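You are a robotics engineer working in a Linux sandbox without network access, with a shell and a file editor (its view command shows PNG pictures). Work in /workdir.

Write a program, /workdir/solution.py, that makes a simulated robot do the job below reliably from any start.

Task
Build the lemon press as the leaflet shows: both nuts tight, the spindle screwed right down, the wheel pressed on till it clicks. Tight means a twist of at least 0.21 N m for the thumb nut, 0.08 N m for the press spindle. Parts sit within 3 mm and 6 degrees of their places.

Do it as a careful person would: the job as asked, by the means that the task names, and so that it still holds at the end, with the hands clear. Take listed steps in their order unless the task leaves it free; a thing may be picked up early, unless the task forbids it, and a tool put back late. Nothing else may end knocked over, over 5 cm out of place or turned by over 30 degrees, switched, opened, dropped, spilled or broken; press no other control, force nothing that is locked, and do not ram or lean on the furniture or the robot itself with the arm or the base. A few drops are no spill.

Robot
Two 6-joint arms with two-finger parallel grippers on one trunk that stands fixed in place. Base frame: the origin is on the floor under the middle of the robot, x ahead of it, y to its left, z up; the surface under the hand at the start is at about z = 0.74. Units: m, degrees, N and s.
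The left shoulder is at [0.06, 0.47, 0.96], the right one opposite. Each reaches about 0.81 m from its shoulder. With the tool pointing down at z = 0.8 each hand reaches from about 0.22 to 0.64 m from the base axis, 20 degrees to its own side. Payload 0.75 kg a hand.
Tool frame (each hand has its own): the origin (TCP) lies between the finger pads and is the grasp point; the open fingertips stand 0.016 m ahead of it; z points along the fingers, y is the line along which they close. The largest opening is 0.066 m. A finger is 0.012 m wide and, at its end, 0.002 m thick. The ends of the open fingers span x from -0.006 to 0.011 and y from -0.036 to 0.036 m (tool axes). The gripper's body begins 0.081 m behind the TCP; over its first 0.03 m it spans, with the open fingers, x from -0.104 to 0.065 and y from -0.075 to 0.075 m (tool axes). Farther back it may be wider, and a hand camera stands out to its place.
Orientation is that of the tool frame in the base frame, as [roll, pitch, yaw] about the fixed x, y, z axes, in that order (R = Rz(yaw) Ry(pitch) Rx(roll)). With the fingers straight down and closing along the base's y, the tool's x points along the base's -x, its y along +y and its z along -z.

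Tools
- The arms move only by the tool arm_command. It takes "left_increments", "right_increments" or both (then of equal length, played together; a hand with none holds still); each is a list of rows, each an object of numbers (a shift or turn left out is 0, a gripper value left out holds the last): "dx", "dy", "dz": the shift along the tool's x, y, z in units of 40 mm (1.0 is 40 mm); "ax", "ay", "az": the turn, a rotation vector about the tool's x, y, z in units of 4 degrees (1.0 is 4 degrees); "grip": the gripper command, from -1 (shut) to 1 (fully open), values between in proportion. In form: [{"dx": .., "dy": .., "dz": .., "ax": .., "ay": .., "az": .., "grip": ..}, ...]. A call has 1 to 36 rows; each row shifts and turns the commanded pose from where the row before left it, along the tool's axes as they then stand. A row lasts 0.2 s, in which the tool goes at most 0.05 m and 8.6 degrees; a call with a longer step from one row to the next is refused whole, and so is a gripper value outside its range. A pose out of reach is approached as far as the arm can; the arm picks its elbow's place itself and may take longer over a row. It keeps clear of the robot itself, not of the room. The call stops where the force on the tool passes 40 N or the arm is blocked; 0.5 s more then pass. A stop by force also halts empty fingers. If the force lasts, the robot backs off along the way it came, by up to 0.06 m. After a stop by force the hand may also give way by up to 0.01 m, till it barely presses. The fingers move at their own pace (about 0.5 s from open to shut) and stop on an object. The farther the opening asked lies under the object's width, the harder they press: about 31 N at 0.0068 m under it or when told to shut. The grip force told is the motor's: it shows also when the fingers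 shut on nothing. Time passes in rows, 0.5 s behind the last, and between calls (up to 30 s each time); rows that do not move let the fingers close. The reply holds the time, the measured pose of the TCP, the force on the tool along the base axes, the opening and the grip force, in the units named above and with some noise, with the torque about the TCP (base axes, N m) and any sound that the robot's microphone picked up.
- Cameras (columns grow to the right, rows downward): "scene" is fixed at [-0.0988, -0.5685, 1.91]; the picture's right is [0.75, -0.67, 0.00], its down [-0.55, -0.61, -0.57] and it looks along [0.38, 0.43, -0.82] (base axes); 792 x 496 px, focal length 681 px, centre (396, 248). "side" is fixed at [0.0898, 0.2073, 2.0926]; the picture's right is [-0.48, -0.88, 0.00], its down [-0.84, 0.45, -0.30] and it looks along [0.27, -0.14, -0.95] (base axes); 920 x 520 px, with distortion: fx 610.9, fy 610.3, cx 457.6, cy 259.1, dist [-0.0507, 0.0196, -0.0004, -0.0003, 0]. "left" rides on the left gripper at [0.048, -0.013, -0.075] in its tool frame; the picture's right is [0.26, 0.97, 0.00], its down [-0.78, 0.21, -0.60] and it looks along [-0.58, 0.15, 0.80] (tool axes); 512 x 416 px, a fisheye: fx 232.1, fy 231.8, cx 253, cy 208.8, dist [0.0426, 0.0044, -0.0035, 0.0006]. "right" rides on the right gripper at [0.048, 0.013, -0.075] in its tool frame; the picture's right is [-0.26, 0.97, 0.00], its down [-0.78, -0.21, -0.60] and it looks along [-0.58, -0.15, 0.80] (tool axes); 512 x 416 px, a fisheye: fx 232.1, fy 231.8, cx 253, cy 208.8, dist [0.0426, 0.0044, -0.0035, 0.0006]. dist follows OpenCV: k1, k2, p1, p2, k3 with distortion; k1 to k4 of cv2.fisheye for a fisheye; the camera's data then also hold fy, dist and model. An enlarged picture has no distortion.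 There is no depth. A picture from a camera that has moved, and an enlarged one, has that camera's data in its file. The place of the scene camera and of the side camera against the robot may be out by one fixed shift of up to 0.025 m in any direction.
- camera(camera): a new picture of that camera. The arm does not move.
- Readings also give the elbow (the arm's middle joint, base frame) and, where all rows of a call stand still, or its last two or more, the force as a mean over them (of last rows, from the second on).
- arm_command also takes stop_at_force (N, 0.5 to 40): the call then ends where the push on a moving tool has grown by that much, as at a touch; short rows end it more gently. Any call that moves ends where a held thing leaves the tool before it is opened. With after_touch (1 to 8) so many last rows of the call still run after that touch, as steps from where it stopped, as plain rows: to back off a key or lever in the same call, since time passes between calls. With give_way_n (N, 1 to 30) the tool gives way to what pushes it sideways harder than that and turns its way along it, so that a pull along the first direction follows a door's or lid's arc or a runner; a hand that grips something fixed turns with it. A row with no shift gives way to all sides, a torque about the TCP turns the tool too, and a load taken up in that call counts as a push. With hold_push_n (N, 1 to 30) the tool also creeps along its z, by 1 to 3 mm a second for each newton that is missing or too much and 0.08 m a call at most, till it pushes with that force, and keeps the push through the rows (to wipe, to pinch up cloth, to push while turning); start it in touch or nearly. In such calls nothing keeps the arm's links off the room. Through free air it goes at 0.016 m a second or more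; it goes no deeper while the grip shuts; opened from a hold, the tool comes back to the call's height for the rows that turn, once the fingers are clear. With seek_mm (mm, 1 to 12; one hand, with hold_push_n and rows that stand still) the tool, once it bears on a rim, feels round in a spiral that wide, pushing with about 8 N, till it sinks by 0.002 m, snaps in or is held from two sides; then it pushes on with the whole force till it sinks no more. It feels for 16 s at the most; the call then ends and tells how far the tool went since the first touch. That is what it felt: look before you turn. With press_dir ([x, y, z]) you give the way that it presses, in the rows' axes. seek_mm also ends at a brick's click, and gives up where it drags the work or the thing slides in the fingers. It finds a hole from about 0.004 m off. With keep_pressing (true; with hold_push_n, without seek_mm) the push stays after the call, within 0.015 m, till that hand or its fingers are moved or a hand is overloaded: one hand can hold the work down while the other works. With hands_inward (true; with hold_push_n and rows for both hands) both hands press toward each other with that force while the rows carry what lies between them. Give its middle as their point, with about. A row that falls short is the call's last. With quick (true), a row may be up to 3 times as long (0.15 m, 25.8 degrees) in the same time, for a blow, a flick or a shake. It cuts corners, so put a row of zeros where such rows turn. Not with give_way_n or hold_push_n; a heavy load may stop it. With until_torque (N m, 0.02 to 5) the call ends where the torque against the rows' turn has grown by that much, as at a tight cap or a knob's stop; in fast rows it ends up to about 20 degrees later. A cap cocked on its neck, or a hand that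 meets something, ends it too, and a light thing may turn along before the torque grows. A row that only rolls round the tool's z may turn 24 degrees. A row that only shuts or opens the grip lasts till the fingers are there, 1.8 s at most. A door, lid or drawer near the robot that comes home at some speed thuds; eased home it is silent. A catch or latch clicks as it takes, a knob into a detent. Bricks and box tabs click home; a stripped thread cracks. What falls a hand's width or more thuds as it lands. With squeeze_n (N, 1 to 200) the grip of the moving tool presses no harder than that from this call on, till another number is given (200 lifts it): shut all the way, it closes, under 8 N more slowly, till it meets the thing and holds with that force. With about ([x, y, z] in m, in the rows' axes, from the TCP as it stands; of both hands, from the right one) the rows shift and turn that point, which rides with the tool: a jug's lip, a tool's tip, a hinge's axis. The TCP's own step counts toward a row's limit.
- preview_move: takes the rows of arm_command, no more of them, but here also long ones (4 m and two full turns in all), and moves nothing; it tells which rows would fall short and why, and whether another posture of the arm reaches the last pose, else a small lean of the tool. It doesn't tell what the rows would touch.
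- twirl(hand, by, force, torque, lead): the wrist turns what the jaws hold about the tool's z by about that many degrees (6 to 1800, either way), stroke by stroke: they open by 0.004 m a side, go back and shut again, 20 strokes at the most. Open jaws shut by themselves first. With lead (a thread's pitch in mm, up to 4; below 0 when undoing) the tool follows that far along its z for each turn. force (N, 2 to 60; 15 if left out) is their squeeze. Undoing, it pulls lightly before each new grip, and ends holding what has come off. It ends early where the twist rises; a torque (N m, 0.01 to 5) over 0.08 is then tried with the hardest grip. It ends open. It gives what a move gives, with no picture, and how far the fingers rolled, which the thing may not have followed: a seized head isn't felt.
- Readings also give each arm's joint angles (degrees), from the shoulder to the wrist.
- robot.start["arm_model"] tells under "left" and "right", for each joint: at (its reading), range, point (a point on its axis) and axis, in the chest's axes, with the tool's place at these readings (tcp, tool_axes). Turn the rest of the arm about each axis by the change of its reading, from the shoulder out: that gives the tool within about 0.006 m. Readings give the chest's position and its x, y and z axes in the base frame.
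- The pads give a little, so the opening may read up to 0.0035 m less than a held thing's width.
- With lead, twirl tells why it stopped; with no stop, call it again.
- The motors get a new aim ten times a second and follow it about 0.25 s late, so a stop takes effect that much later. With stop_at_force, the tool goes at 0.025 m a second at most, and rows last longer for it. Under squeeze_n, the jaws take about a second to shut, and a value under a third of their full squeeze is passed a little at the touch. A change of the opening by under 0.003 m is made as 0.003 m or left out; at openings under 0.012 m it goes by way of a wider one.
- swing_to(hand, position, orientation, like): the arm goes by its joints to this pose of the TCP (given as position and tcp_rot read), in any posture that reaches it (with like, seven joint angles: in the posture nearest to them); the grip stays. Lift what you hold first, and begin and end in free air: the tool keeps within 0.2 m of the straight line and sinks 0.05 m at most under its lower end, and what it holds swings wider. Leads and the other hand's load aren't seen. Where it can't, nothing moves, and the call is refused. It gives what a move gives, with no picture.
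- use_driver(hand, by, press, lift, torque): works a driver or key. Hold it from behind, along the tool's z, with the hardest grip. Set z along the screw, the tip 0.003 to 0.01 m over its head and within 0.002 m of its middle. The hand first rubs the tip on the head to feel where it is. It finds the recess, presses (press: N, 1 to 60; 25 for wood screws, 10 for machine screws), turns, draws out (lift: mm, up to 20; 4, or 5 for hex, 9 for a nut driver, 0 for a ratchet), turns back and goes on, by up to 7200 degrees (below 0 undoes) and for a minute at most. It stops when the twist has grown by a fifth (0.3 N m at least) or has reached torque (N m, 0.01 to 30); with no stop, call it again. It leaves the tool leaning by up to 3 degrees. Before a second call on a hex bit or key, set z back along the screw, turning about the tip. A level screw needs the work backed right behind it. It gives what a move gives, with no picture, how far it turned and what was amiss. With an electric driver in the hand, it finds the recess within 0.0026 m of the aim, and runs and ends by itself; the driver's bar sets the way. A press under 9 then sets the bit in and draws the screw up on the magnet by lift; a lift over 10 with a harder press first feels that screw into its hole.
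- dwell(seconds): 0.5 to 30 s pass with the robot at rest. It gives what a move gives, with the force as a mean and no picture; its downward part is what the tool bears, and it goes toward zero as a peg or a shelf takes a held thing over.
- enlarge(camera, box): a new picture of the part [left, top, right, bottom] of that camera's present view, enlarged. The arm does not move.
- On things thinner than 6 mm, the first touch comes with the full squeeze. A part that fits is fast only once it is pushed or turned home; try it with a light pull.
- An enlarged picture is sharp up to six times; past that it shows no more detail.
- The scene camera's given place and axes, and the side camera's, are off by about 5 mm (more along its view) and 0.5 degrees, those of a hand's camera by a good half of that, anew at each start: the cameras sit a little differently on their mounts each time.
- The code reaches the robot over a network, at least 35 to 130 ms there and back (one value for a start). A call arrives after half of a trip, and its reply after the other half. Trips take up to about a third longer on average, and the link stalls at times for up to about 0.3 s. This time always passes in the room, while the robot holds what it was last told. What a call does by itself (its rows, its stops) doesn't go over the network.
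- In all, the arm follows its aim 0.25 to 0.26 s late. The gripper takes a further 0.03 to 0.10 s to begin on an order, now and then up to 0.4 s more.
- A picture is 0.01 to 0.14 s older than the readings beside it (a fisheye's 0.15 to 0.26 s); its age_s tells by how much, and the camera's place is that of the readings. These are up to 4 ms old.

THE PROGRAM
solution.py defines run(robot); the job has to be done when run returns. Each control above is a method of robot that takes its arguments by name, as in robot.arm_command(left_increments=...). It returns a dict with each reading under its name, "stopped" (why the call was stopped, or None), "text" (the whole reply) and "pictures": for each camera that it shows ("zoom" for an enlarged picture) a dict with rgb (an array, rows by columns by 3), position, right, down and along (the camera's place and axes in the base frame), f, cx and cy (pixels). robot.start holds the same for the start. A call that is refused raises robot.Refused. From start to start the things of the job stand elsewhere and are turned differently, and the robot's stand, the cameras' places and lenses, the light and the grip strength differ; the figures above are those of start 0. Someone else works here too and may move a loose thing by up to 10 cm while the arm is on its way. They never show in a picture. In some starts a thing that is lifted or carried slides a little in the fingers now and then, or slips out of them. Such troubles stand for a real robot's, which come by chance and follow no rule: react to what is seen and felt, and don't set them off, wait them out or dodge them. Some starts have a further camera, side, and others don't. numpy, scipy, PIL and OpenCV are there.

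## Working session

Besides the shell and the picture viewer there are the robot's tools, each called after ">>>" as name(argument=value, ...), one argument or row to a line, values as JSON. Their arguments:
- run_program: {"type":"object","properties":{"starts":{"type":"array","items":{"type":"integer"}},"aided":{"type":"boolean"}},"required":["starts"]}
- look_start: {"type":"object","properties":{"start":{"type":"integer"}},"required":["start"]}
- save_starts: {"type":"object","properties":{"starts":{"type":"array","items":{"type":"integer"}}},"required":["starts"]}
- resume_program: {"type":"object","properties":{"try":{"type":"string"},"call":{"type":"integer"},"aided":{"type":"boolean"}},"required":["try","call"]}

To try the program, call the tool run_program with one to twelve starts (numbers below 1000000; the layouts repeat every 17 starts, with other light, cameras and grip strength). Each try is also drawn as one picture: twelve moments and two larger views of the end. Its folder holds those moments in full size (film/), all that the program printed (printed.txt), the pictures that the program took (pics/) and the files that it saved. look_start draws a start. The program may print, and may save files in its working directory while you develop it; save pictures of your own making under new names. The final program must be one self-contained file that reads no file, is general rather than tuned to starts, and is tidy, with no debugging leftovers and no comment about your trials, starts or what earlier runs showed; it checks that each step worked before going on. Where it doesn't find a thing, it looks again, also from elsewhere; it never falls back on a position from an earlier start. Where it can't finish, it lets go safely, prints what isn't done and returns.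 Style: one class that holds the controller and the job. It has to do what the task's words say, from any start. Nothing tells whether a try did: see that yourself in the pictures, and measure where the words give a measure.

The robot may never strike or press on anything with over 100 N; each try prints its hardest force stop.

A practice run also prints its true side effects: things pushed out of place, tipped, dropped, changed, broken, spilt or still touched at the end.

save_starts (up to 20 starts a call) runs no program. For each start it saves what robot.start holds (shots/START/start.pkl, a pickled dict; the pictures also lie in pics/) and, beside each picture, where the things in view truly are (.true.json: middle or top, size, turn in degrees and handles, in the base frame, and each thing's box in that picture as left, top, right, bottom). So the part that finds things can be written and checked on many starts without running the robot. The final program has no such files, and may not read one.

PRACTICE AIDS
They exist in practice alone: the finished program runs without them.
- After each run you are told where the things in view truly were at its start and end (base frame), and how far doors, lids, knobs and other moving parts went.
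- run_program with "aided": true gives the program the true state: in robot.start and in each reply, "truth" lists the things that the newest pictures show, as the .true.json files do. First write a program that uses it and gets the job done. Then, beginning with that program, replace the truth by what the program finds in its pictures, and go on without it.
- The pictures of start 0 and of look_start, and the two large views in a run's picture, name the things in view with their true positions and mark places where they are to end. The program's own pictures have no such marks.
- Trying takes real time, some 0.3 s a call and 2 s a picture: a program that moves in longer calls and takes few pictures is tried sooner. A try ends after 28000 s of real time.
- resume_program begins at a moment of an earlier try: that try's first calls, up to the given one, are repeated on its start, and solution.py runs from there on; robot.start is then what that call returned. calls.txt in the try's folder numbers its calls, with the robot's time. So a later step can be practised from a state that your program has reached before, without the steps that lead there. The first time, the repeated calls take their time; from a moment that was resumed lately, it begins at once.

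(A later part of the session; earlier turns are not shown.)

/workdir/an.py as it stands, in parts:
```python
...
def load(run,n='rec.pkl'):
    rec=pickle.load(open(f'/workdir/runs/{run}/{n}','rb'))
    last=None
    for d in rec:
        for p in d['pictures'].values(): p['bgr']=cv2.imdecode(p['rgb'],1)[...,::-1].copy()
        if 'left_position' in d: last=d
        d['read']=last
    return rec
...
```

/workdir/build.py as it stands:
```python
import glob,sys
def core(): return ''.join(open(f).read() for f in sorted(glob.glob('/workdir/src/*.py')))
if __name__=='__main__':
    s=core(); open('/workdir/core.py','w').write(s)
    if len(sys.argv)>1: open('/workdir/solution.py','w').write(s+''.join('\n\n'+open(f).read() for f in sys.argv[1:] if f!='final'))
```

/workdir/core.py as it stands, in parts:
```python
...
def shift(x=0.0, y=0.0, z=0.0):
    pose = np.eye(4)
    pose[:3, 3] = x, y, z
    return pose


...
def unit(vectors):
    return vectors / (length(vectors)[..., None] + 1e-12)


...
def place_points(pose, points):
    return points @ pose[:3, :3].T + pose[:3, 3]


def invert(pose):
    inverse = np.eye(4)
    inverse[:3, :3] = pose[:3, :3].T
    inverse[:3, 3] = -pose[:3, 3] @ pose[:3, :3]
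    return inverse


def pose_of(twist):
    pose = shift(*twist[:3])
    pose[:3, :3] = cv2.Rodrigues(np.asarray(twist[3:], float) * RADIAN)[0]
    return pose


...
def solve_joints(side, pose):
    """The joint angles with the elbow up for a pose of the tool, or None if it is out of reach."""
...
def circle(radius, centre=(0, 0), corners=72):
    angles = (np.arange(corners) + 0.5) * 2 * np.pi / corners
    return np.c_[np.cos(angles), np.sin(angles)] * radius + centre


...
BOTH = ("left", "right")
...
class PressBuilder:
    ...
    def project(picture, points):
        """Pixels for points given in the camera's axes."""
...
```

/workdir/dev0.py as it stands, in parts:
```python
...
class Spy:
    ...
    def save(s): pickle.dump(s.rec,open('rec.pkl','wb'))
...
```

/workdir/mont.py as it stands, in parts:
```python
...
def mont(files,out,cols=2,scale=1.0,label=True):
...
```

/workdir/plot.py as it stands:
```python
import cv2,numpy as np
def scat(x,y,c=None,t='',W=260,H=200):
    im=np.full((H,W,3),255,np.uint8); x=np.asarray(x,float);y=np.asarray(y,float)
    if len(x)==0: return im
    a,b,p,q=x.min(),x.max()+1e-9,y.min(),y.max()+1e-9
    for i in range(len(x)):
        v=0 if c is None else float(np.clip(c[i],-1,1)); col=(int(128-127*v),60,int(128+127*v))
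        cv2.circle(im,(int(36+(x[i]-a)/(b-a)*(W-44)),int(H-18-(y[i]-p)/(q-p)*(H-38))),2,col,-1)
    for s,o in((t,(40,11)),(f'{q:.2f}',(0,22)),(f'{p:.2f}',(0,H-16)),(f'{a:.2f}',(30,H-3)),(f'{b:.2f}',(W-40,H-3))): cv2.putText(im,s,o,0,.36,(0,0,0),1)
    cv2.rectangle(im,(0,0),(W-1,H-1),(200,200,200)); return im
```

```bash
cd /workdir; sed -n '150,200p;452,756p' runs/011_start0/log.txt | grep -v "confirm \(base\|pan\|rack\)" | cut -c1-900
```

```text
  [151] settle L -> None miss [1.2 0.  1.4] n0 
  [152] settle L -> None miss [ 0.2 -0.4  1.7] n0 
  [153] set_grip L ->  open 8.0 f 31.5 
 [155] confirm stave -> True [-0.2  0.2  0.   0.4 -0.1  0. ] [0.88, [0.75, 0.75, 0.04]] 
[155] plan stave -> <left cost 0.10 tilt 0/0 carry>  
[156] travel L -> None miss [-1.5 -2.  -1.2] n1 
[157] confirm stave -> True [ 0.1  0.   0.3 -0.   0.1 -0. ] [0.85, [0.76, 0.9, 0.0]] 
[157 t262]> put_in L . [  0.   40.1   3.  180.    0.    0. ]
 [157 t262]> line_up L . [  0.   40.1   3.  180.    0.    0. ] (0,0)
  [159] confirm stave -> True [0.1 0.  0.1 0.  0.  0.1] [0.93, [0.76, 0.9, 0.0]] 
  [163] settle L -> None miss [-1.4 -0.6 -3.2] n4 
 [164] lower L -> -1.99 miss [-1.7  0.5 -2. ] n1 
 [166] lower L -> 2.06 miss [ 0.3 -0.9  2.1] n2 
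 [167] set_grip L ->  open 18.9 f 0.0 
 [168 t274]> check_seat L stave . [  0.   40.1   3.  180.    0.    0. ]
  [169] confirm stave -> True [ 0.1  0.3  1.5  0.8 -0.  -0.3] [0.72, [1.0, 0.9, 0.0]] 
  [169] confirm stave -> True [-0.3  0.2  0.   0.5 -0.3 -0.2] [0.71, [1.0, 0.9, 0.0]] 
[169] plan stave -> <left cost 0.57 tilt 0/0 carry>  
[169 t274]> pick L stave .
 [169 t274]> close_in L stave .
  [170] travel L -> None miss [-0.4 -2.4 -0.6] n1 
  [171] confirm stave -> True [ 0.  -0.1  0.1 -0.1  0.   0.1] [0.77, [1.0, 0.79, 0.0]] 
  [173] confirm stave -> True [ 0.   0.1  0.1  0.   0.  -0.2] [0.84, [0.96, 0.7, 0.0]] 
  [173] settle L -> None miss [-0.1 -1.   2.6] n0 
  [178] settle L -> None miss [-1.5  1.6 -0.7] n4 
  [179] set_grip L ->  open 8.0 f 31.3 
 [181] confirm stave -> True [ 0.2  0.2  0.1  0.5 -0.1 -0.2] [0.73, [0.79, 0.79, 0.27]] 
[181] plan stave -> <left cost 0.37 tilt 0/0 carry>  
[182] travel L -> None miss [-0.6 -0.5 -1.7] n1 
[183] confirm stave -> True [ 0.1 -0.   0.1 -0.  -0.   0.1] [0.94, [0.79, 0.91, 0.18]] 
[183 t290]> put_in L . [ -23.6   32.4    3.  -144.     0.     0. ]
 [183 t290]> line_up L . [ -23.6   32.4    3.  -144.     0.     0. ] (0,0)
  [185] confirm stave -> True [ 0.  -0.   0.1 -0.1  0.1  0.2] [0.85, [0.78, 0.91, 0.16]] 
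  [189] settle L -> None miss [-0.7 -0.3 -0.4] n4 
 [190] lower L -> -0.67 miss [-0.5  0.4 -0.7] n1 
 [192] lower L -> 2.59 miss [ 0.3 -0.4  2.6] n2 
 [193] set_grip L ->  open 18.9 f 0.1 
 [194 t302]> check_seat L stave . [ -23.6   32.4    3.  -144.     0.     0. ]
===== fit_hoop 386 t 544.2 real 736 cpu 75
[386] plan hoop -> <left cost 0.82 tilt 0/0 carry>  cpu2.9
[386 t544]> pick L hoop .
 [386 t544]> close_in L hoop .
  [387] travel L -> None miss [ 0.  -0.3  0.2] n1 
  [388] confirm hoop -> True [-0.7  1.1 -1.5  0.1  0.2  0. ] [0.77, [0.77, 0.88, 0.77]] 
  [390] confirm hoop -> True [-0.1  0.  -0.  -0.  -0.   0. ] [0.86, [0.71, 0.85, 0.79]] 
  [390] settle L -> None miss [-1.4  0.5 -0.1] n0 
  [391] settle L -> None miss [-0.6  0.3  1.2] n0 
  [392] set_grip L ->  open 11.5 f 31.3 
 [394] confirm hoop -> True [-0.8  1.8  1.   0.9 -0.9  0. ] [0.81, [0.67, 0.78, 0.82]] 
[394] plan hoop -> <left cost 0.87 tilt 0/1 carry>  
[395] travel L -> None miss [ 0.6  0.4 -1. ] n1 
[396] confirm hoop -> True [-0.3  0.4  0.1 -0.1  0.1  0. ] [0.89, [0.62, 0.8, 0.42]] 
[396 t564]> put_in L . [ 0.  0. 55. 60.  0.  0.]
 [396 t564]> line_up L . [ 0.  0. 55. 60.  0.  0.] (0,0)
  [398] confirm hoop -> True [-0.  -0.   0.1  0.1  0.2  0. ] [0.85, [0.62, 0.78, 0.39]] 
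  [400] settle L -> None miss [-0.4  0.2 -0.6] n2 
 [401] lower L -> -0.84 miss [-0.2  0.3 -0.8] n1 
 [402] lower L -> 0.33 miss [ 0.9 -0.2  0.3] n1 
 [403] set_grip L ->  open 21.4 f 0.1 
 [404 t573]> check_seat L hoop . [ 0.  0. 55. 60.  0.  0.]
  [405] confirm hoop -> True [ 1.3  1.1 -0.1  0.3  0.2 -0. ] [0.85, [0.79, 0.87, 0.16]] 
  [405] confirm hoop -> True [ 1.2  1.1 -0.   0.   0.  -0. ] [0.83, [0.78, 0.87, 0.16]] 
===== fit_ram 405 t 572.9 real 787 cpu 81
[405] plan ram -> <left cost 0.15 tilt 0/0 carry>  
[405 t573]> pick L ram .
 [405 t573]> close_in L ram .
  [406] travel L -> None miss [-0.2  0.8  0.2] n1 
  [407] confirm ram -> True [-2.6  0.2 -0.1  0.   0.2 -0. ] [0.86, [1.0, 0.87, 0.9]] 
  [409] confirm ram -> True [-0.1 -0.   0.1  0.  -0.  -0. ] [0.9, [1.0, 0.86, 0.87]] 
  [409] settle L -> None miss [-1.1  0.9 -0.2] n0 
  [411] settle L -> None miss [-0.5 -0.  -0.4] n1 
  [412] set_grip L ->  open 26.9 f 30.7 
 [414] confirm ram -> True [ 0.1  0.1 -0.3  0.4 -0.3  0. ] [0.86, [0.94, 0.83, 0.91]] 
[414] plan ram -> <left cost 0.15 tilt 0/0 carry>  
[415] travel L -> None miss [ 0.1  0.8 -4.8] n1 
[416] confirm ram -> True [ 0.3  0.2 -0.4  0.1 -0.  -0. ] [0.81, [0.91, 0.64, 0.24]] 
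[416] confirm hoop -> True [ 0.1 -0.1 -0.1  0.  -0.  -0. ] [0.89, [0.87, 0.84, 0.01]] 
[416 t593]> put_in L . [ 0.  0. 15. 45.  0.  0.]
 [416 t593]> line_up L . [ 0.  0. 15. 45.  0.  0.] (0,0)
  [418] confirm ram -> True [-0.3  0.  -0.4 -0.3  1.4 -0. ] [0.77, [0.91, 0.64, 0.23]] 
  [418] confirm hoop -> True [ 0.1 -0.1 -0.   0.  -0.   0. ] [0.94, [0.84, 0.86, 0.01]] 
  [419] settle L -> None miss [ 0.1 -0.1  0.2] n1 
 [421] lower L -> -3.16 miss [-1.3  0.  -3.2] n2 
 [423] lower L -> 1.51 miss [0.8 0.3 1.5] n2 
 [424] set_grip L ->  open 37.8 f 0.0 
 [425 t605]> check_seat L ram . [ 0.  0. 15. 45.  0.  0.]
  [426] confirm hoop -> False [0. 0. 0. 0. 0. 0.] [0.43] 
  [426] confirm ram -> True [ 1.3  0.5  0.2 -0.1 -0.1  0. ] [0.81, [0.7, 0.51, 0.0]] 
  [426] confirm ram -> True [ 1.3  0.5  0.  -0.  -0.   0. ] [0.82, [0.7, 0.51, 0.0]] 
===== fit_tubes 426 t 605.3 real 846 cpu 85
[426] plan tube -> <right cost 2.98 tilt 30/30 carry>  
[426 t605]> pick R tube .
 [427] travel L -> None miss [-1.5  0.7  1.1] n1 
 [427 t610]> close_in R tube .
  [428] travel R -> None miss [ 0.1  0.7 -1.7] n1 
  [429] confirm stand -> True [ 0.9 -0.9 -0.8 -0.2 -0.   0.1] [0.94, [0.7, 0.89, 0.77]] 
  [429] confirm tube -> True [-0.3 -0.4  0.1 -0.  -0.   0. ] [0.95, [0.95, 0.51, 0.66]] 
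  [431] confirm stand -> True [ 0.6 -0.6 -0.2 -0.1 -0.  -0. ] [0.91, [0.62, 0.91, 0.77]] 
  [431] confirm tube -> True [-0.  -0.2  0.2 -0.  -0.   0. ] [0.97, [0.9, 0.51, 0.69]] 
  [431] settle R -> None miss [-0.7 -0.1  0.1] n0 
  [433] settle R -> None miss [ 0.4 -0.4 -0.3] n1 
  [434] set_grip R ->  open 16.6 f 30.8 
 [436] confirm tube -> True [-0.5  0.4  0.6  0.2  0.5  0. ] [0.98, [0.91, 0.61, 0.51]] 
[436] plan tube -> <right cost 2.63 tilt 29/30 carry>  
[437] travel R -> None miss [-1.  -2.  -3.9] n1 
[438] confirm tube -> True [ 0.  -0.1  0.1  0.   0.   0. ] [0.98, [0.89, 0.8, 0.52]] 
[438 t628]> put_in R . [-93.    0.   11.8  30.    0.    0. ]
 [438 t628]> line_up R . [-93.    0.   11.8  30.    0.    0. ] (0,0)
  [440] confirm tube -> True [0.  0.  0.  0.1 0.  0. ] [0.96, [0.89, 0.81, 0.53]] 
  [441] settle R -> None miss [-0.  -0.1 -0. ] n1 
 [442] lower R -> -3.25 miss [ 0.2  0.1 -3.2] n1 
 [443] lower R -> 1.17 miss [0.5 0.5 1.2] n1 
 [444] set_grip R ->  open 27.8 f 0.1 
 [445 t639]> check_seat R tube . [-93.    0.   11.8  30.    0.    0. ]
  [446] confirm tube -> True [ 0.2  0.3  0.2 -0.1 -0.  -0. ] [0.85, [0.94, 0.54, 0.44]] 
  [446] confirm tube -> True [ 0.2  0.3  0.1 -0.  -0.  -0. ] [0.85, [0.95, 0.53, 0.44]] 
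[446] plan tube -> <right cost 0.44 tilt 15/15 carry>  cpu0.7
[446 t639]> pick R tube .
 [446 t639]> close_in R tube .
  [447] travel R -> None miss [ 0.6  1.4 -0.1] n1 
  [448] confirm stand -> True [ 1.2 -2.1 -0.7 -0.3 -0.2  1. ] [0.88, [0.92, 0.92, 0.83]] 
  [448] confirm tube -> True [-0.2  0.1  0.   0.3  0.   0. ] [0.83, [0.96, 0.82, 0.54]] 
  [450] confirm stand -> True [ 0.1 -0.2 -0.4 -0.1  0.   0.2] [0.91, [0.91, 0.92, 0.79]] 
  [450] confirm tube -> True [ 0.   0.   0.1  0.2 -0.   0. ] [0.93, [0.96, 0.77, 0.58]] 
  [451] settle R -> None miss [-0.3 -0.  -2. ] n1 
  [456] settle R -> None miss [-1.9 -0.1 -0.6] n4 
  [457] set_grip R ->  open 16.6 f 30.9 
 [459] confirm tube -> True [ 0.5 -1.4  0.4 -0.6 -0.2  0. ] [0.97, [0.93, 0.73, 0.53]] 
[459] plan tube -> <right cost 0.29 tilt 14/15 carry>  
[460] travel R -> None miss [-0.6  0.2 -2.1] n1 
[461] confirm tube -> True [ 0.1 -0.4  0.3  0.1 -0.1 -0. ] [0.97, [0.9, 0.54, 0.29]] 
[461 t662]> put_in R . [93.   0.  11.8 30.   0.   0. ]
 [461 t662]> line_up R . [93.   0.  11.8 30.   0.   0. ] (0,0)
  [463] confirm tube -> True [ 0.  -0.1  0.1  0.1 -0.  -0. ] [0.97, [0.9, 0.56, 0.3]] 
  [467] settle R -> None miss [-0.3 -0.   0.9] n4 
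 [468] lower R -> 1.07 miss [ 0.2 -0.2  1.1] n1 
 [470] lower R -> 0.79 miss [0.5 0.3 0.8] n2 
 [471] set_grip R ->  open 27.8 f 0.0 
 [472 t678]> check_seat R tube . [93.   0.  11.8 30.   0.   0. ]
  [473] confirm tube -> True [-0.   0.6 -0.1 -0.   0.1  0. ] [0.88, [0.99, 0.49, 0.02]] 
  [473] confirm tube -> True [ 0.   0.4  0.  -0.  -0.   0. ] [0.87, [0.99, 0.49, 0.02]] 
===== fit_beam 473 t 677.5 real 965 cpu 91
[473] plan beam -> <right cost 0.57 tilt 15/15 carry>  
[473 t678]> pick R beam .
 [473 t678]> close_in R beam .
  [474] travel R -> None miss [-1.9 -1.1 -0.9] n1 
  [475] confirm beam -> True [-0.7  0.1  0.   0.1  0.1 -0. ] [1.0, [0.79, 0.91, 0.53]] 
  [477] confirm beam -> True [ 0.1 -0.1  0.1 -0.   0.   0. ] [1.0, [0.78, 0.9, 0.46]] 
  [478] settle R -> None miss [0.6 0.3 0.2] n1 
  [483] settle R -> None miss [0.7 0.4 0.6] n4 
  [484] set_grip R ->  open 29.8 f 31.2 
 [486] confirm beam -> True [-0.   0.   0.1 -0.2 -0.   0.1] [1.0, [0.61, 0.89, 0.31]] 
[486] plan beam -> <right cost 0.34 tilt 15/15 carry>  
[487] travel R -> None miss [-1.7 -4.3 -8.1] n1 
[488] confirm beam -> True [-0.1 -0.   0.1 -0.1 -0.   0. ] [0.9, [0.53, 0.88, 0.1]] 
[488] confirm tube -> False [0. 0. 0. 0. 0. 0.] [0.0] 
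[488] confirm tube -> False [0. 0. 0. 0. 0. 0.] [0.0] 
[488 t698]> put_in R . [  0.    0.  103.8 180.    0.    0. ]
 [488 t698]> line_up R . [  0.    0.  103.8 180.    0.    0. ] (0,0)
  [490] confirm beam -> True [ 0.1  0.  -0.1 -0.  -0.3 -0.1] [0.98, [0.53, 0.88, 0.1]] 
  [490] confirm tube -> False [0. 0. 0. 0. 0. 0.] [0.0] 
  [490] confirm tube -> False [0. 0. 0. 0. 0. 0.] [0.0] 
  [494] settle R -> None miss [ 1.9 -1.4  0.9] n4 
 [495] lower R -> -3.26 miss [-0.2 -0.2 -3.3] n1 
 [496] lower R -> 1.27 miss [0.4 0.5 1.3] n1 
 [497] set_grip R ->  open 39.7 f 0.1 
 [498 t710]> check_seat R beam . [  0.    0.  103.8 180.    0.    0. ]
  [499] confirm tube -> False [0. 0. 0. 0. 0. 0.] [0.0] 
  [499] confirm tube -> False [0. 0. 0. 0. 0. 0.] [0.0] 
  [499] confirm beam -> True [-0.3  0.4 -0.4 -0.3 -0.2 -0. ] [0.93, [0.8, 0.87, 0.17]] 
  [499] confirm beam -> True [-0.4  0.4 -0.2 -0.1 -0.  -0. ] [0.93, [0.8, 0.88, 0.17]] 
===== fit_nuts 499 t 710.2 real 1025 cpu 93
[499] plan nut -> <left cost 0.65 tilt 0/0 twirl>  cpu0.6
[499 t710]> pick L nut .
 [500] travel R -> None miss [1.5 1.4 0. ] n1 
 [500 t715]> close_in L nut .
  [501] travel L -> None miss [-0.5  0.2  2.3] n1 
  [502] confirm nut -> True [-0.  -1.1  0.3 -0.1 -0.  -0. ] [0.9, [0.98, 0.82, 0.89]] 
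  [504] confirm nut -> True [-0.1 -0.   0.1 -0.  -0.  -0. ] [0.86, [0.97, 0.8, 0.87]] 
  [506] settle L -> None miss [-0.6 -0.8  0.6] n2 
  [511] settle L -> None miss [-3.1  0.2 -1.1] n4 
  [512] set_grip L ->  open 28.8 f 30.7 
 [514] confirm nut -> True [ 0.1 -0.8  0.2 -0.1 -0.5 -0. ] [0.84, [0.94, 0.76, 0.83]] 
[514] plan nut -> <left cost 0.66 tilt 0/1 twirl>  
[515] travel L -> None miss [ 1.5 -0.3 -0.5] n1 
[516] confirm nut -> True [ 0.  -0.  -0.   0.  -0.2  0. ] [0.86, [0.88, 0.47, 0.0]] 
[516] confirm beam -> True [-0.   0.4  0.1 -0.   0.  -0.1] [0.92, [0.92, 0.85, 0.32]] 
[516 t736]> screw_on L . [-93.    0.  123.8  90.    0.    0. ]
 [516 t736]> line_up L . [-93.    0.  123.8  90.    0.    0. ]
  [518] confirm nut -> False [0. 0. 0. 0. 0. 0.] [0.87, [0.86, 0.45, 0.0], 0.9, [0.86, 0.45, 0.0], 0.97, [0.84, 0.44, 0.0]] 
  TROUBLE line_up the nut is not in the fingers as it should be
[518 t738]> recover
 [519] confirm nut -> False [0. 0. 0. 0. 0. 0.] [0.87, [0.86, 0.45, 0.0], 0.88, [0.86, 0.44, 0.0], 0.96, [0.86, 0.44, 0.0]] 
[519] plan nut -> <left cost 0.67 tilt 1/1 twirl>  
[520] travel L -> None miss [ 0.5 -0.4 -0.7] n1 
[521] confirm nut -> False [0. 0. 0. 0. 0. 0.] [0.87, [0.86, 0.44, 0.0], 0.96, [0.88, 0.44, 0.0], 0.96, [0.87, 0.44, 0.0]] 
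[521 t740]> recover
 [522] confirm nut -> True [ 0.  -0.1 -0.1  0.  -0.1  0. ] [0.88, [0.86, 0.45, 0.0]] 
[522] plan nut -> <left cost 0.67 tilt 1/1 twirl>  
[523] travel L -> None miss [ 1.6 -0.1  2.7] n1 
[524] confirm nut -> True [ 0.   0.1  0.1 -0.1 -0.1  0. ] [0.87, [0.86, 0.46, 0.0]] 
[524] confirm beam -> True [-0.   0.1  0.  -0.   0.  -0. ] [0.94, [0.92, 0.85, 0.33]] 
[524 t743]> screw_on L . [-93.    0.  123.8  90.    0.    0. ]
 [524 t743]> line_up L . [-93.    0.  123.8  90.    0.    0. ]
  [526] confirm nut -> True [-0.  -0.  -0.  -0.  -0.1  0. ] [0.87, [0.86, 0.46, 0.0]] 
  [526] confirm beam -> True [ 0.  -0.  -0.1  0.   0.   0. ] [0.94, [0.89, 0.85, 0.29]] 
  [529] settle L -> None miss [-0.3  0.2  0.9] n3 
 [530] lower L -> 1.30 miss [-0.1 -0.   1.3] n1 
 [531] confirm nut -> True [ 0.  -0.   0.   0.1  0.1 -0. ] [0.88, [0.86, 0.46, 0.0]] 
 [531] confirm beam -> True [ 0.   0.1 -0.1  0.   0.  -0. ] [0.95, [0.86, 0.85, 0.28]] 
time_s: 782.4
left_position: [0.3742, 0.1173, 0.9004]
left_tcp_rot: [179.5, 0.7, 163.0]
left_force: [0.8, -2.3, 1.3]
left_ft_torque: [0.08, 0.13, 0.0]
left_grip_width: 0.0131
left_grip_force: 0.1
left_joint angles: [48.6, 26.9, 0.0, 82.8, -0.8, 70.0, 31.8]
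left_elbow: [0.1849, 0.3279, 1.2011]
right_position: [0.2541, -0.3731, 1.0125]
right_tcp_rot: [179.2, 2.1, -153.4]
right_force: [1.0, -0.6, 0.8]
right_ft_torque: [-0.03, 0.07, 0.0]
right_grip_width: 0.0397
right_grip_force: 0.0
right_joint angles: [25.8, -27.8, 0.0, 125.7, 0.8, 80.1, -0.9]
right_elbow: [-0.0191, -0.5081, 1.2529]
chest position: [-0.0001, 0.0001, 0.96]
chest axes: [[1.0, 0.0, 0.0], [0.0, 1.0, 0.0], [0.0, 0.0, 1.0]]
fingers rolled: 110.0
strokes: 2
stopped: the grip shut on nothing [370.29 120.02 900.39]
 [535] set_grip L ->  open 44.5 f 0.1 
 [537] confirm nut -> False [0. 0. 0. 0. 0. 0.] [0.0] 
[-90.31   5.26 143.99] [-93.    0.  123.8]
[537] plan nut -> <right cost 0.64 tilt 0/0 twirl>  
[537 t786]> pick R nut .
 [538] travel L -> None miss [-0.3  2.7 -0.2] n1 
 [538 t790]> close_in R nut .
  [540] travel R -> None miss [-0.8  0.  -0.1] n2 
  [541] confirm nut -> True [-0.1  0.8  0.1  0.  -0.   0. ] [0.95, [0.96, 0.81, 0.81]] 
  [543] confirm nut -> True [-0.4  0.   0.  -0.   0.   0. ] [0.96, [0.9, 0.81, 0.68]] 
  [544] settle R -> None miss [ 1.  -0.2  0.1] n1 
  [545] settle R -> None miss [-0.4 -0.1  0.9] n0 
  [546] set_grip R ->  open 28.8 f 31.1 
 [548] confirm nut -> True [ 0.3 -0.1  0.7  0.2 -0.6  0. ] [0.94, [0.95, 0.69, 0.79]] 
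[548] plan nut -> <right cost 0.66 tilt 1/1 twirl>  
[549] travel R -> None miss [ 0.9 -0.4 -2.6] n1 
[550] confirm nut -> True [-0.  -0.2  0.4  0.1 -0.1 -0. ] [0.84, [0.84, 0.61, 0.0]] 
[550] confirm beam -> True [ 0.  -0.2 -0.4  0.   0.  -0. ] [0.91, [0.86, 0.86, 0.19]] 
[550 t808]> screw_on R . [ 93.    0.  123.8  90.    0.    0. ]
 [550 t808]> line_up R . [ 93.    0.  123.8  90.    0.    0. ]
  [552] confirm nut -> True [-0.  -0.1  0.2  0.  -0.  -0. ] [0.82, [0.81, 0.61, 0.0]] 
  [552] confirm beam -> True [-0.2 -0.  -0.1  0.  -0.   0. ] [0.9, [0.84, 0.88, 0.18]] 
  [556] settle R -> None miss [ 0.4 -0.4  0.7] n4 
 [557] lower R -> -0.73 miss [ 0.2  1.  -0.7] n1 
 [558] confirm nut -> True [-0.  -0.1  0.2  0.1  0.  -0. ] [0.85, [0.81, 0.64, 0.0]] 
 [558] confirm beam -> True [-0.1 -0.1 -0.5  0.   0.   0. ] [0.92, [0.84, 0.88, 0.17]] 
time_s: 874.5
left_position: [0.2525, 0.38, 1.0094]
left_tcp_rot: [178.5, 2.5, 155.8]
left_force: [0.0, -0.9, -0.1]
left_mean force: [0.17, -0.13, -0.14]
left_ft_torque: [-0.01, 0.02, -0.01]
left_grip_width: 0.0445
left_grip_force: 0.1
left_joint angles: [26.5, -29.0, 0.0, 127.1, -1.6, 79.5, 2.5]
left_elbow: [-0.0231, 0.5121, 1.2509]
right_position: [0.3741, -0.0577, 0.8974]
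right_tcp_rot: [-178.5, -0.4, 81.9]
right_force: [1.9, 2.8, 0.6]
right_mean force: [2.26, 2.98, -0.02]
right_ft_torque: [-0.01, 0.04, 0.0]
right_grip_width: 0.0659
right_grip_force: 0.0
right_joint angles: [52.1, 36.8, 0.0, 66.3, 1.6, 77.4, 149.8]
right_elbow: [0.2001, -0.291, 1.1649]
chest position: [-0.0001, 0.0001, 0.96]
chest axes: [[1.0, 0.0, 0.0], [0.0, 1.0, 0.0], [0.0, 0.0, 1.0]]
fingers rolled: 441.0
strokes: 4 [372.72 -63.73 895.57]
time_s: 949.9
left_position: [0.2524, 0.3801, 1.0097]
left_tcp_rot: [178.5, 2.6, 155.8]
left_force: [0.3, 0.6, 1.0]
left_ft_torque: [0.0, 0.03, 0.0]
left_grip_width: 0.0445
left_grip_force: 0.0
left_joint angles: [26.5, -29.1, 0.0, 127.1, -1.6, 79.5, 2.5]
left_elbow: [-0.024, 0.5119, 1.251]
right_position: [0.3761, -0.0546, 0.8807]
right_tcp_rot: [178.6, -1.6, 176.4]
right_force: [-0.2, 0.3, 5.5]
right_ft_torque: [0.28, -0.02, 0.02]
right_grip_width: 0.0656
right_grip_force: 0.1
right_joint angles: [51.9, 38.0, 0.0, 67.3, 2.2, 74.4, 54.9]
right_elbow: [0.2031, -0.288, 1.1601]
chest position: [-0.0002, 0.0001, 0.96]
chest axes: [[1.0, 0.0, 0.0001], [0.0, 1.0, 0.0001], [-0.0001, -0.0001, 1.0]]
stopped: the force on the tool changed by as much as was asked; the commanded pose is now the measured one
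fingers rolled: 450.0
strokes: 3 [374.68 -60.64 878.81]
 [564] set_grip R ->  open 44.2 f 0.0 
 [566] confirm nut -> True [ 3.1 -0.9  5.2 -0.1 -0.3 -0.1] [0.93, [0.98, 0.74, 0.36]] 
[ 91.1    1.89 127.73] [ 93.    0.  123.8]
```

```bash
cd /workdir && cat an.py mont.py; cat > show.py <<'E'
# show.py run call... [-c x0,y0,x1,y1] [-o] : montage of looks with believed edges overlay
import sys,pickle,numpy as np,cv2
from mont import mont
run=sys.argv[1]; rec=pickle.load(open(f'runs/{run}/rec.pkl','rb')); A=sys.argv[2:]; crop=None; over=False; cols=4; sc=1
if '-c' in A: i=A.index('-c'); crop=list(map(int,A[i+1].split(','))); del A[i:i+2]
if '-s' in A: i=A.index('-s'); sc=float(A[i+1]); del A[i:i+2]
if '-n' in A: i=A.index('-n'); cols=int(A[i+1]); del A[i:i+2]
if '-o' in A: A.remove('-o'); over=True
if over:
    from core import *
    b=PressBuilder(Record(start=dict(rec[0])))
ims=[]
for a in A:
    lo,hi=(map(int,a.split('-')) if '-' in a else (int(a),int(a)))
    for k in range(lo,min(hi+1,len(rec))):
        for c,p in rec[k]['pictures'].items():
            rgb=cv2.imdecode(p['rgb'],1); im=cv2.resize(rgb[...,::-1],None,fx=sc,fy=sc,interpolation=cv2.INTER_CUBIC); im=np.clip(255*(im/255.)**.75,0,255).astype(np.uint8)
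            if over and 'belief' in rec[k]:
                B=rec[k]['belief']; cam=[T for kd,T in B if kd=='camera'][c=='right']
                for (kd,T),body in zip(B,b.bodies):
                    if body.shape is None or kd=='palm': continue
                    Q=place_points(invert(cam)@T,body.shape.points); Q=Q[unit(Q)[:,2]>.1]
                    for u in (b.project(p,Q)+.5)*sc-.5: cv2.circle(im,(int(u[0]*16),int(u[1]*16)),10,(255,0,255),-1,cv2.LINE_AA,4)
            if crop: im=im[int(crop[1]*sc):int(crop[3]*sc),int(crop[0]*sc):int(crop[2]*sc)].copy()
            cv2.putText(im,f'{k}{c[0]}',(3,16),0,.55,(0,255,255),2); ims.append(im)
mont(ims,'v/a.png',cols,1)
E
python3 show.py 011_start0 526-537 552-566 -c 130,60,380,260 -s 1.4; grep -n "twirl\|^5[2-6][0-9]" runs/011_start0/calls.txt | tail -45 | cut -c1-120 | head -20
```

```text
import pickle,cv2,numpy as np
from mont import mont
from scipy.spatial.transform import Rotation as Rot
np.set_printoptions(precision=4,suppress=True,linewidth=160)
def load(run,n='rec.pkl'):
    rec=pickle.load(open(f'/workdir/runs/{run}/{n}','rb'))
    last=None
    for d in rec:
        for p in d['pictures'].values(): p['bgr']=cv2.imdecode(p['rgb'],1)[...,::-1].copy()
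        if 'left_position' in d: last=d
        d['read']=last
    return rec
def pics(rec,tag): return [list(d['pictures'].values())[0] for d in rec if d['tag']==tag and d['pictures']]
def proj(p,P):
    d=np.asarray(P,float)-p['position']; x,y,z=d@p['right'],d@p['down'],d@p['along']
    if p.get('model')=='fisheye':
        r=np.hypot(x,y)+1e-12; t=np.arctan2(r,z); k=p['dist']; td=t*(1+k[0]*t**2+k[1]*t**4+k[2]*t**6+k[3]*t**8)
        return np.stack([p['cx']+p['f']*x/r*td,p['cy']+p['fy']*y/r*td],-1)
    return np.stack([p['cx']+p['f']*x/z,p['cy']+p['f']*y/z],-1)
def rect(p,c,yaw,z,hx,hy,res,grid=0.01):
    u=np.arange(-hx,hx+1e-9,res); v=np.arange(hy,-hy-1e-9,-res); U,V=np.meshgrid(u,v); a=np.radians(yaw)
    P=np.stack([c[0]+U*np.cos(a)-V*np.sin(a),c[1]+U*np.sin(a)+V*np.cos(a),U*0+z],-1)
    m=proj(p,P).astype(np.float32); im=cv2.remap(p['bgr'],m[...,0],m[...,1],cv2.INTER_CUBIC)
    if grid:
        o=im.copy()
        for g in np.arange(-30,31)*grid:
            x=int(round((g+hx)/res)); y=int(round((hy-g)/res)); col=(0,0,255) if abs(g)<1e-6 else (0,255,255)
            cv2.line(o,(x,0),(x,im.shape[0]),col,1); cv2.line(o,(0,y),(im.shape[1],y),col,1)
        im=cv2.addWeighted(im,0.75,o,0.25,0)
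    return im
def unproj(p,uv,z):
    d=p['along']+p['right']*(uv[0]-p['cx'])/p['f']+p['down']*(uv[1]-p['cy'])/p['f']
    return p['position']+d*(z-p['position'][2])/d[2]
import sys,cv2,numpy as np
def mont(files,out,cols=2,scale=1.0,label=True):
    ims=[cv2.imread(f) if isinstance(f,str) else f for f in files]
    ims=[cv2.resize(a,None,fx=scale,fy=scale,interpolation=cv2.INTER_AREA if scale<1 else cv2.INTER_CUBIC) for a in ims]
    h=max(a.shape[0] for a in ims); w=max(a.shape[1] for a in ims)
    rows=(len(ims)+cols-1)//cols
    M=np.zeros((rows*h,cols*w,3),np.uint8)
    for i,a in enumerate(ims):
        y,x=i//cols*h,i%cols*w
        M[y:y+a.shape[0],x:x+a.shape[1]]=a
        if label and isinstance(files[i],str): cv2.putText(M,files[i].split('/')[-1][:-4],(x+3,y+14),0,0.45,(0,255,255),1)
    cv2.imwrite(out,M)
if __name__=='__main__':
    mont(sys.argv[4:],sys.argv[1],int(sys.argv[2]),float(sys.argv[3]))
522:522 740.9 s camera
523:523 742.6 s arm_command
524:524 742.8 s camera
525:525 744.7 s arm_command
526:526 744.8 s camera
527:527 745.9 s arm_command
528:528 746.7 s arm_command
529:529 747.6 s arm_command
530:530 748.8 s arm_command
531:531 749.0 s camera
532:532 782.4 s twirl
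533:533 782.5 s camera
534:534 783.4 s swing_to
535:535 784.5 s arm_command
536:536 786.5 s arm_command
537:537 786.7 s camera
538:538 790.4 s arm_command
539:539 791.2 s swing_to
540:540 794.2 s arm_command
541:541 794.3 s camera
```

View /workdir/v/a.png

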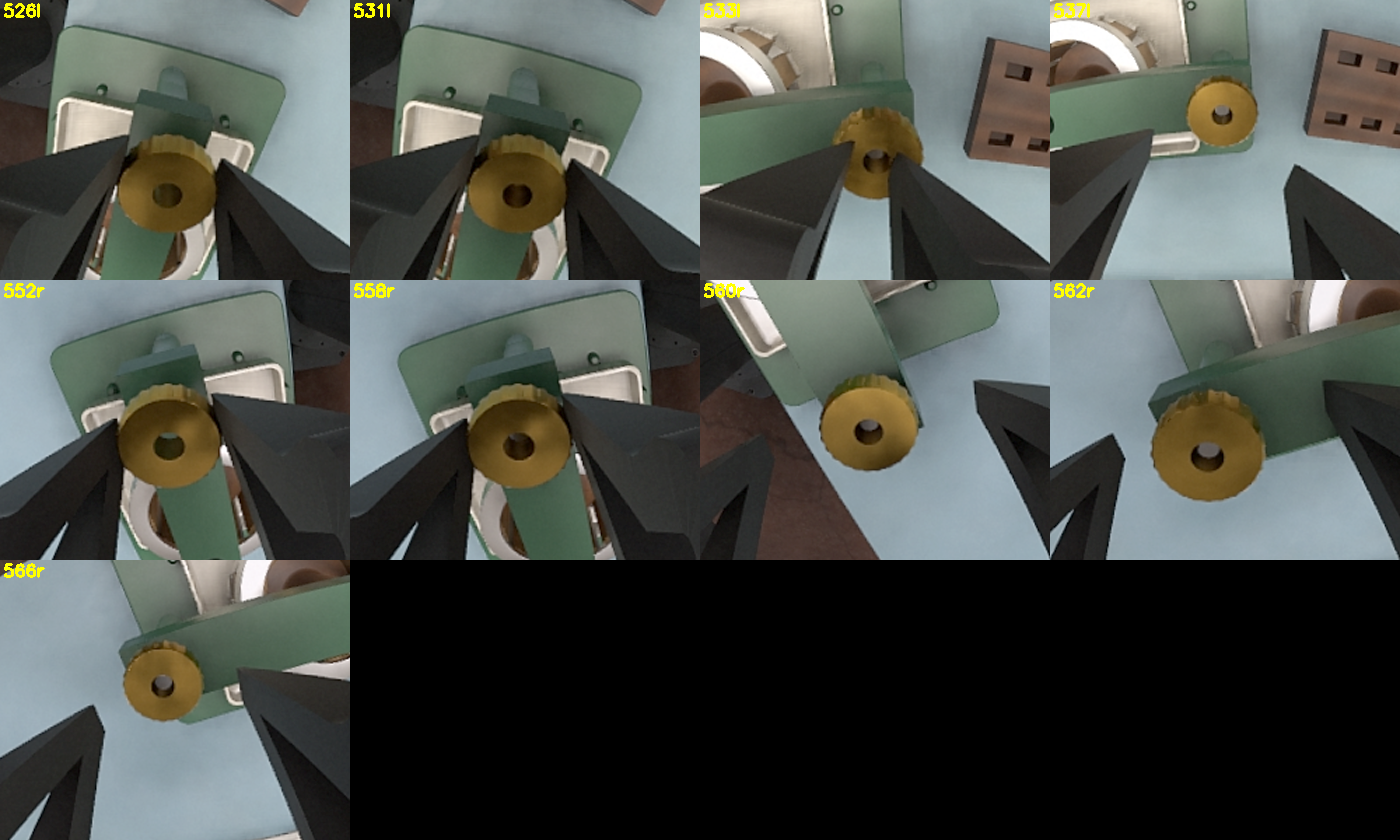

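```bash
cd /workdir && cat > aims.py <<'E'
# reconstruct commanded joints from rows
from off import *
import sys
np.set_printoptions(precision=2,suppress=True,linewidth=200)
def aims(rec):
    out=[]; cmd={}
    def meas(d,s):
        T=shift(*np.multiply(d[s+'_position'],1000)); T[:3,:3]=Rotation.from_euler('xyz',d[s+'_tcp_rot'],degrees=True).as_matrix(); return T
    for d in rec:
        a=d['args']; o={}
        for s in BOTH:
            if s+'_position' not in d: continue
            if s not in cmd: cmd[s]=meas(d,s)
            if d['call']=='swing_to' and a['hand']==s:
                T=shift(*np.multiply(a['position'],1000)); T[:3,:3]=Rotation.from_euler('xyz',a['orientation'],degrees=True).as_matrix(); cmd[s]=T
            rows=a.get(s+'_increments',[])
            for r in rows: cmd[s]=cmd[s]@pose_of([r.get(k,0)*f for k,f in zip(('dx','dy','dz','ax','ay','az'),(40,40,40,4,4,4))])
            o[s]=(solve_joints(s,cmd[s]),solve_joints(s,meas(d,s)),len(rows),np.array(d[s+'_force']),np.array(d[s+'_ft_torque']),d[s+'_grip_width']*1e3,meas(d,s))
        out.append(o)
    return out
if __name__=='__main__':
    rec=pickle.load(open(f'runs/{sys.argv[1]}/rec.pkl','rb')); A=aims(rec); s=sys.argv[2]
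    for a in sys.argv[3:]:
        lo,hi=map(int,a.split('-')); pc=pm=None
        for k in range(lo,hi+1):
            if s in A[k]:
                c,m,n,f,t,w,T=A[k][s]
                if pc is not None: print(k,f"t{rec[k]['time_s']:.1f} n{n} daim",c-pc,'dq',m-pm,'lead',c-m,'F',f)
                pc,pm=c,m
        print()
E
python3 aims.py 011_start0 left 503-512 172-179 158-164; python3 aims.py 011_start0 right 450-457
```

```text
505 t721.6 n1 daim [ 0.08  0.37  0.   -0.   -0.   -0.  ] dq [-0.02  0.46 -0.09 -0.01 -0.37 -0.01] lead [ 0.01 -0.39 -0.26 -0.06 -0.25 -0.08] F [-4.8  1.3  0.8]
506 t722.5 n1 daim [ 0.1  -2.39  0.96  0.    0.22  0.16] dq [ 0.28 -0.19  0.08 -0.18  0.5   0.38] lead [-0.17 -2.59  0.62  0.12 -0.52 -0.3 ] F [ 5.2 -0.9 -2.7]
507 t724.1 n5 daim [-0.4   4.51  0.07  0.15 -2.7  -0.14] dq [-0.15  1.92  0.81  0.02 -2.46 -0.22] lead [-0.42 -0.   -0.11  0.25 -0.76 -0.22] F [-0.7 -0.2  3. ]
508 t725.0 n1 daim [-0.04  0.65 -0.9   0.16 -0.28  0.  ] dq [-0.11  0.82 -0.68 -0.   -0.14 -0.  ] lead [-0.35 -0.17 -0.33  0.41 -0.9  -0.22] F [-3.9  0.3  1.4]
509 t725.8 n1 daim [ 0.28 -2.69 -0.05  0.17 -0.14 -0.  ] dq [-0.01 -0.39 -0.14  0.56 -0.28 -0.28] lead [-0.06 -2.47 -0.25  0.02 -0.76  0.06] F [-0.8  0.3 -2.6]
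510 t726.7 n1 daim [ 0.08  2.26  0.98 -0.5   0.51  0.09] dq [ 0.07 -0.01  0.78 -0.23 -0.15  0.22] lead [-0.05 -0.2  -0.06 -0.25 -0.1  -0.07] F [ 1.  -0.2  0.9]
511 t727.5 n1 daim [-0.    0.24 -0.94 -0.16  0.3   0.  ] dq [ 0.06  0.04  0.   -0.19 -0.01  0.09] lead [-0.11  0.   -0.99 -0.22  0.21 -0.17] F [-4.8  1.8  2. ]
512 t729.1 n1 daim [0. 0. 0. 0. 0. 0.] dq [ 0.08  0.14 -0.28 -0.27  0.26  0.26] lead [-0.19 -0.14 -0.71  0.04 -0.05 -0.43] F [-5.7  0.7  1.9]

174 t280.7 n5 daim [-0.02  2.26  0.78 -0.   -3.   -0.21] dq [-0.18  2.17  0.9   0.03 -3.22 -0.63] lead [-0.31 -0.22  0.22  0.19 -0.36 -0.39] F [ 0.9 -1.1  2.6]
175 t281.5 n1 daim [ 0.46  0.36  0.    0.   -0.14  0.  ] dq [ 0.21  0.45  0.02 -0.07 -0.12 -0.05] lead [-0.07 -0.31  0.19  0.26 -0.39 -0.34] F [-1.2  1.9  1.1]
176 t282.4 n1 daim [-0.46 -2.05  0.   -0.   -0.    0.  ] dq [-0.01 -0.13  0.09 -0.01  0.04  0.19] lead [-0.51 -2.24  0.11  0.26 -0.43 -0.54] F [ 4.3 -3.1 -2.1]
177 t283.2 n1 daim [-0.16  0.   -0.68 -0.   -0.07 -0.27] dq [-0.15 -0.08 -0.24  0.02 -0.13 -0.16] lead [-0.52 -2.16 -0.34  0.24 -0.36 -0.65] F [ 0.1  0.4 -1.4]
178 t284.1 n1 daim [-0.    1.85  0.71  0.    0.5  -0.  ] dq [-0.1   0.01  0.49  0.05  0.04 -0.23] lead [-0.42 -0.31 -0.12  0.2   0.1  -0.42] F [ 0.2 -1.2  0.2]
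179 t285.1 n1 daim [0. 0. 0. 0. 0. 0.] dq [-0.03  0.01  0.06  0.06  0.03 -0.06] lead [-0.39 -0.32 -0.17  0.14  0.08 -0.36] F [ 1.8 -1.8  3.2]

160 t265.1 n1 daim [ 0.51 -0.    0.69 -0.13 -0.75 -0.54] dq [ 0.23  0.11  1.34 -0.2  -1.35 -0.29] lead [ 0.02 -0.79 -0.11 -0.04 -0.   -0.21] F [-0.4 -0.2 -0.1]
161 t265.9 n1 daim [-0.47  0.   -1.11  0.33  0.78  0.  ] dq [-0.29  0.05 -1.19  0.21  1.02 -0.07] lead [-0.16 -0.84 -0.03  0.08 -0.25 -0.13] F [-5.5  6.7 -0.3]
162 t266.7 n1 daim [ 0.47 -1.93  0.66 -0.29 -0.5  -0.  ] dq [ 0.04  0.03 -0.11  0.01  0.08 -0.27] lead [ 0.27 -2.8   0.74 -0.21 -0.82  0.13] F [ 2. -3.  0.]
163 t267.6 n1 daim [ 0.15 -0.16  0.64 -0.15 -0.5   0.43] dq [ 0.39  0.03  0.93 -0.45 -0.87  0.53] lead [ 0.03 -2.98  0.45  0.09 -0.45  0.03] F [ 5.6 -7.4 -0.6]
164 t268.8 n3 daim [-0.58  3.03  0.1   0.44 -0.87 -0.3 ] dq [-0.21  0.74  0.3   0.45 -0.63 -0.31] lead [-0.34 -0.69  0.25  0.07 -0.7   0.04] F [-2.9  2.2  1.6]

452 t650.2 n4 daim [ 0.05  2.47 -1.89 -0.   -1.3   0.07] dq [-0.05  2.09 -0.82  0.14 -1.7  -0.09] lead [-0.06 -0.36 -0.46  0.08 -0.28 -0.11] F [-3.2 -0.9  1.7]
453 t651.1 n1 daim [-0.06  0.34 -0.28 -0.14  0.73  0.  ] dq [-0.02  0.51 -0.17 -0.29  0.31 -0.02] lead [-0.1  -0.52 -0.57  0.24  0.14 -0.09] F [-7.9 -2.2 -0.2]
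454 t652.0 n1 daim [-0.04 -2.43 -0.11  0.02 -0.83  0.  ] dq [ 0.01 -0.01 -0.56  0.11 -0.15 -0.08] lead [-0.15 -2.95 -0.11  0.15 -0.54 -0.01] F [ 4.1  1.6 -2.2]
455 t652.8 n1 daim [-0.05 -0.16  0.8   0.09 -0.    0.  ] dq [-0.16 -0.07 -0.04  0.28 -0.02 -0.32] lead [-0.04 -3.03  0.73 -0.04 -0.51  0.3 ] F [ 9.2  2.3 -1.8]
456 t653.7 n1 daim [ 0.37 -0.08  0.5  -0.06  0.81  0.1 ] dq [ 0.08 -0.15  0.65  0.03  0.41  0.08] lead [ 0.26 -2.96  0.58 -0.13 -0.12  0.32] F [ 7.8  2.5 -2.5]
457 t654.7 n1 daim [0. 0. 0. 0. 0. 0.] dq [ 0.05 -0.    0.04 -0.06  0.37  0.09] lead [ 0.21 -2.96  0.54 -0.07 -0.49  0.24] F [ 2.1 -0.6  0.1]
```

```bash
cd /workdir && cat plot.py && cat > t24.py <<'E'
from aims import *
rec=pickle.load(open('runs/011_start0/rec.pkl','rb')); A=aims(rec)
for s in BOTH:
    R=[];pc=None
    for k,o in enumerate(A[:531]):
        if s in o:
            c,m,n,f,t,w,T=o[s]
            if pc is not None and k>4: R.append(np.r_[k,n,c-pc,m-pm,c-m,m])
            pc,pm=c,m
    R=np.array(R); np.save(f'v/lead_{s}.npy',R)
    print(s)
    for j in range(6):
        da,dq,ld=R[:,2+j],R[:,8+j],R[:,14+j]
        out=[]
        for nm,sel in (('up big',(dq>3)),('up',(dq>.3)&(dq<3)),('dn',(dq<-.3)&(dq>-3)),('dn big',dq<-3)):
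            out.append(f'{nm} n{sel.sum()} {np.median(ld[sel]):.2f}+-{ld[sel].std():.2f}' if sel.any() else '')
        st=(R[:,1]==0); out.append(f'idle dq sd {dq[st].std():.2f}')
        print(j,' | '.join(out))
R=np.load('v/lead_left.npy')
for j in (0,2,3,4,5): print(j,R[(R[:,0]>426)&(R[:,0]<470),14+j][:24])
E
python3 t24.py
```

```text
import cv2,numpy as np
def scat(x,y,c=None,t='',W=260,H=200):
    im=np.full((H,W,3),255,np.uint8); x=np.asarray(x,float);y=np.asarray(y,float)
    if len(x)==0: return im
    a,b,p,q=x.min(),x.max()+1e-9,y.min(),y.max()+1e-9
    for i in range(len(x)):
        v=0 if c is None else float(np.clip(c[i],-1,1)); col=(int(128-127*v),60,int(128+127*v))
        cv2.circle(im,(int(36+(x[i]-a)/(b-a)*(W-44)),int(H-18-(y[i]-p)/(q-p)*(H-38))),2,col,-1)
    for s,o in((t,(40,11)),(f'{q:.2f}',(0,22)),(f'{p:.2f}',(0,H-16)),(f'{a:.2f}',(30,H-3)),(f'{b:.2f}',(W-40,H-3))): cv2.putText(im,s,o,0,.36,(0,0,0),1)
    cv2.rectangle(im,(0,0),(W-1,H-1),(200,200,200)); return im
left
0 up big n24 0.03+-0.17 | up n11 -0.19+-0.15 | dn n7 -0.34+-0.09 | dn big n19 -0.36+-0.16 | idle dq sd 0.03
1 up big n22 -0.40+-0.25 | up n85 -0.50+-0.27 | dn n33 -2.92+-0.43 | dn big n28 -1.23+-0.98 | idle dq sd 0.04
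2 up big n17 0.17+-0.46 | up n88 0.39+-0.37 | dn n38 -0.30+-0.30 | dn big n27 -0.01+-0.59 | idle dq sd 0.04
3 up big n6 0.20+-0.21 | up n26 0.08+-0.23 | dn n24 -0.02+-0.16 | dn big n6 -0.08+-0.15 | idle dq sd 0.03
4 up big n41 -0.20+-0.41 | up n22 -0.15+-0.31 | dn n99 -0.69+-0.31 | dn big n36 -0.43+-0.22 | idle dq sd 0.04
5 up big n20 0.03+-0.25 | up n19 -0.14+-0.22 | dn n26 -0.23+-0.21 | dn big n21 -0.37+-0.27 | idle dq sd 0.04
right
0 up big n14 0.17+-0.35 | up n5 0.27+-0.66 | dn n7 -0.09+-0.11 | dn big n12 -0.02+-0.16 | idle dq sd 0.02
1 up big n17 -0.38+-0.31 | up n26 -0.53+-0.30 | dn n9 -2.89+-0.43 | dn big n16 -1.94+-1.03 | idle dq sd 0.02
2 up big n15 0.02+-0.27 | up n22 0.23+-0.33 | dn n24 -0.27+-0.37 | dn big n14 -0.54+-0.83 | idle dq sd 0.03
3 up big n8 0.29+-0.19 | up n21 0.07+-0.17 | dn n18 0.09+-0.22 | dn big n8 -0.29+-0.35 | idle dq sd 0.02
4 up big n21 0.11+-0.52 | up n16 -0.01+-0.31 | dn n33 -0.45+-0.26 | dn big n15 -0.35+-0.38 | idle dq sd 0.02
5 up big n13 0.16+-0.45 | up n16 0.05+-0.35 | dn n19 -0.01+-0.23 | dn big n9 -0.10+-0.15 | idle dq sd 0.03
0 [-0.43 -0.44 -0.42 -0.42 -0.42 -0.43 -0.42 -0.43 -0.47 -0.47 -0.47 -0.48 -0.48 -0.5  -0.47 -0.58 -0.58 -0.58 -0.59 -0.59 -0.59 -0.59 -0.59 -0.59]
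2 [0.49 0.36 0.36 0.29 0.29 0.27 0.24 0.19 0.24 0.24 0.24 0.19 0.19 0.19 0.21 0.19 0.21 0.21 0.16 0.16 0.18 0.18 0.18 0.18]
3 [-0.04 -0.04 -0.05  0.06  0.06  0.06  0.06  0.05  0.05  0.05  0.05  0.06  0.06  0.06  0.06  0.16  0.16  0.16  0.17  0.17  0.17  0.17  0.17  0.17]
4 [-0.35 -0.39 -0.47 -0.46 -0.46 -0.46 -0.45 -0.47 -0.53 -0.53 -0.53 -0.48 -0.48 -0.51 -0.53 -0.54 -0.56 -0.56 -0.48 -0.48 -0.5  -0.5  -0.5  -0.5 ]
5 [-0.13 -0.14 -0.11 -0.13 -0.13 -0.14 -0.13 -0.04 -0.08 -0.08 -0.08 -0.1  -0.1  -0.11 -0.08 -0.21 -0.21 -0.21 -0.22 -0.22 -0.22 -0.22 -0.22 -0.22]
```

```bash
cd /workdir && cat > t25.py <<'E'
from off import *
R=np.load('v/lead_left.npy'); ims=[]
for j in (0,2,3,4,5,1):
    dq,ld=R[:,8+j],R[:,14+j]; ims.append(scat(R[:,0],ld.clip(-3.5,1.5),np.sign(dq)*(np.abs(dq)>.2),f'j{j} lead vs call',W=700,H=260))
mont(ims,'v/a.png',2,1)
E
python3 t25.py
```

```text
(no output)
```

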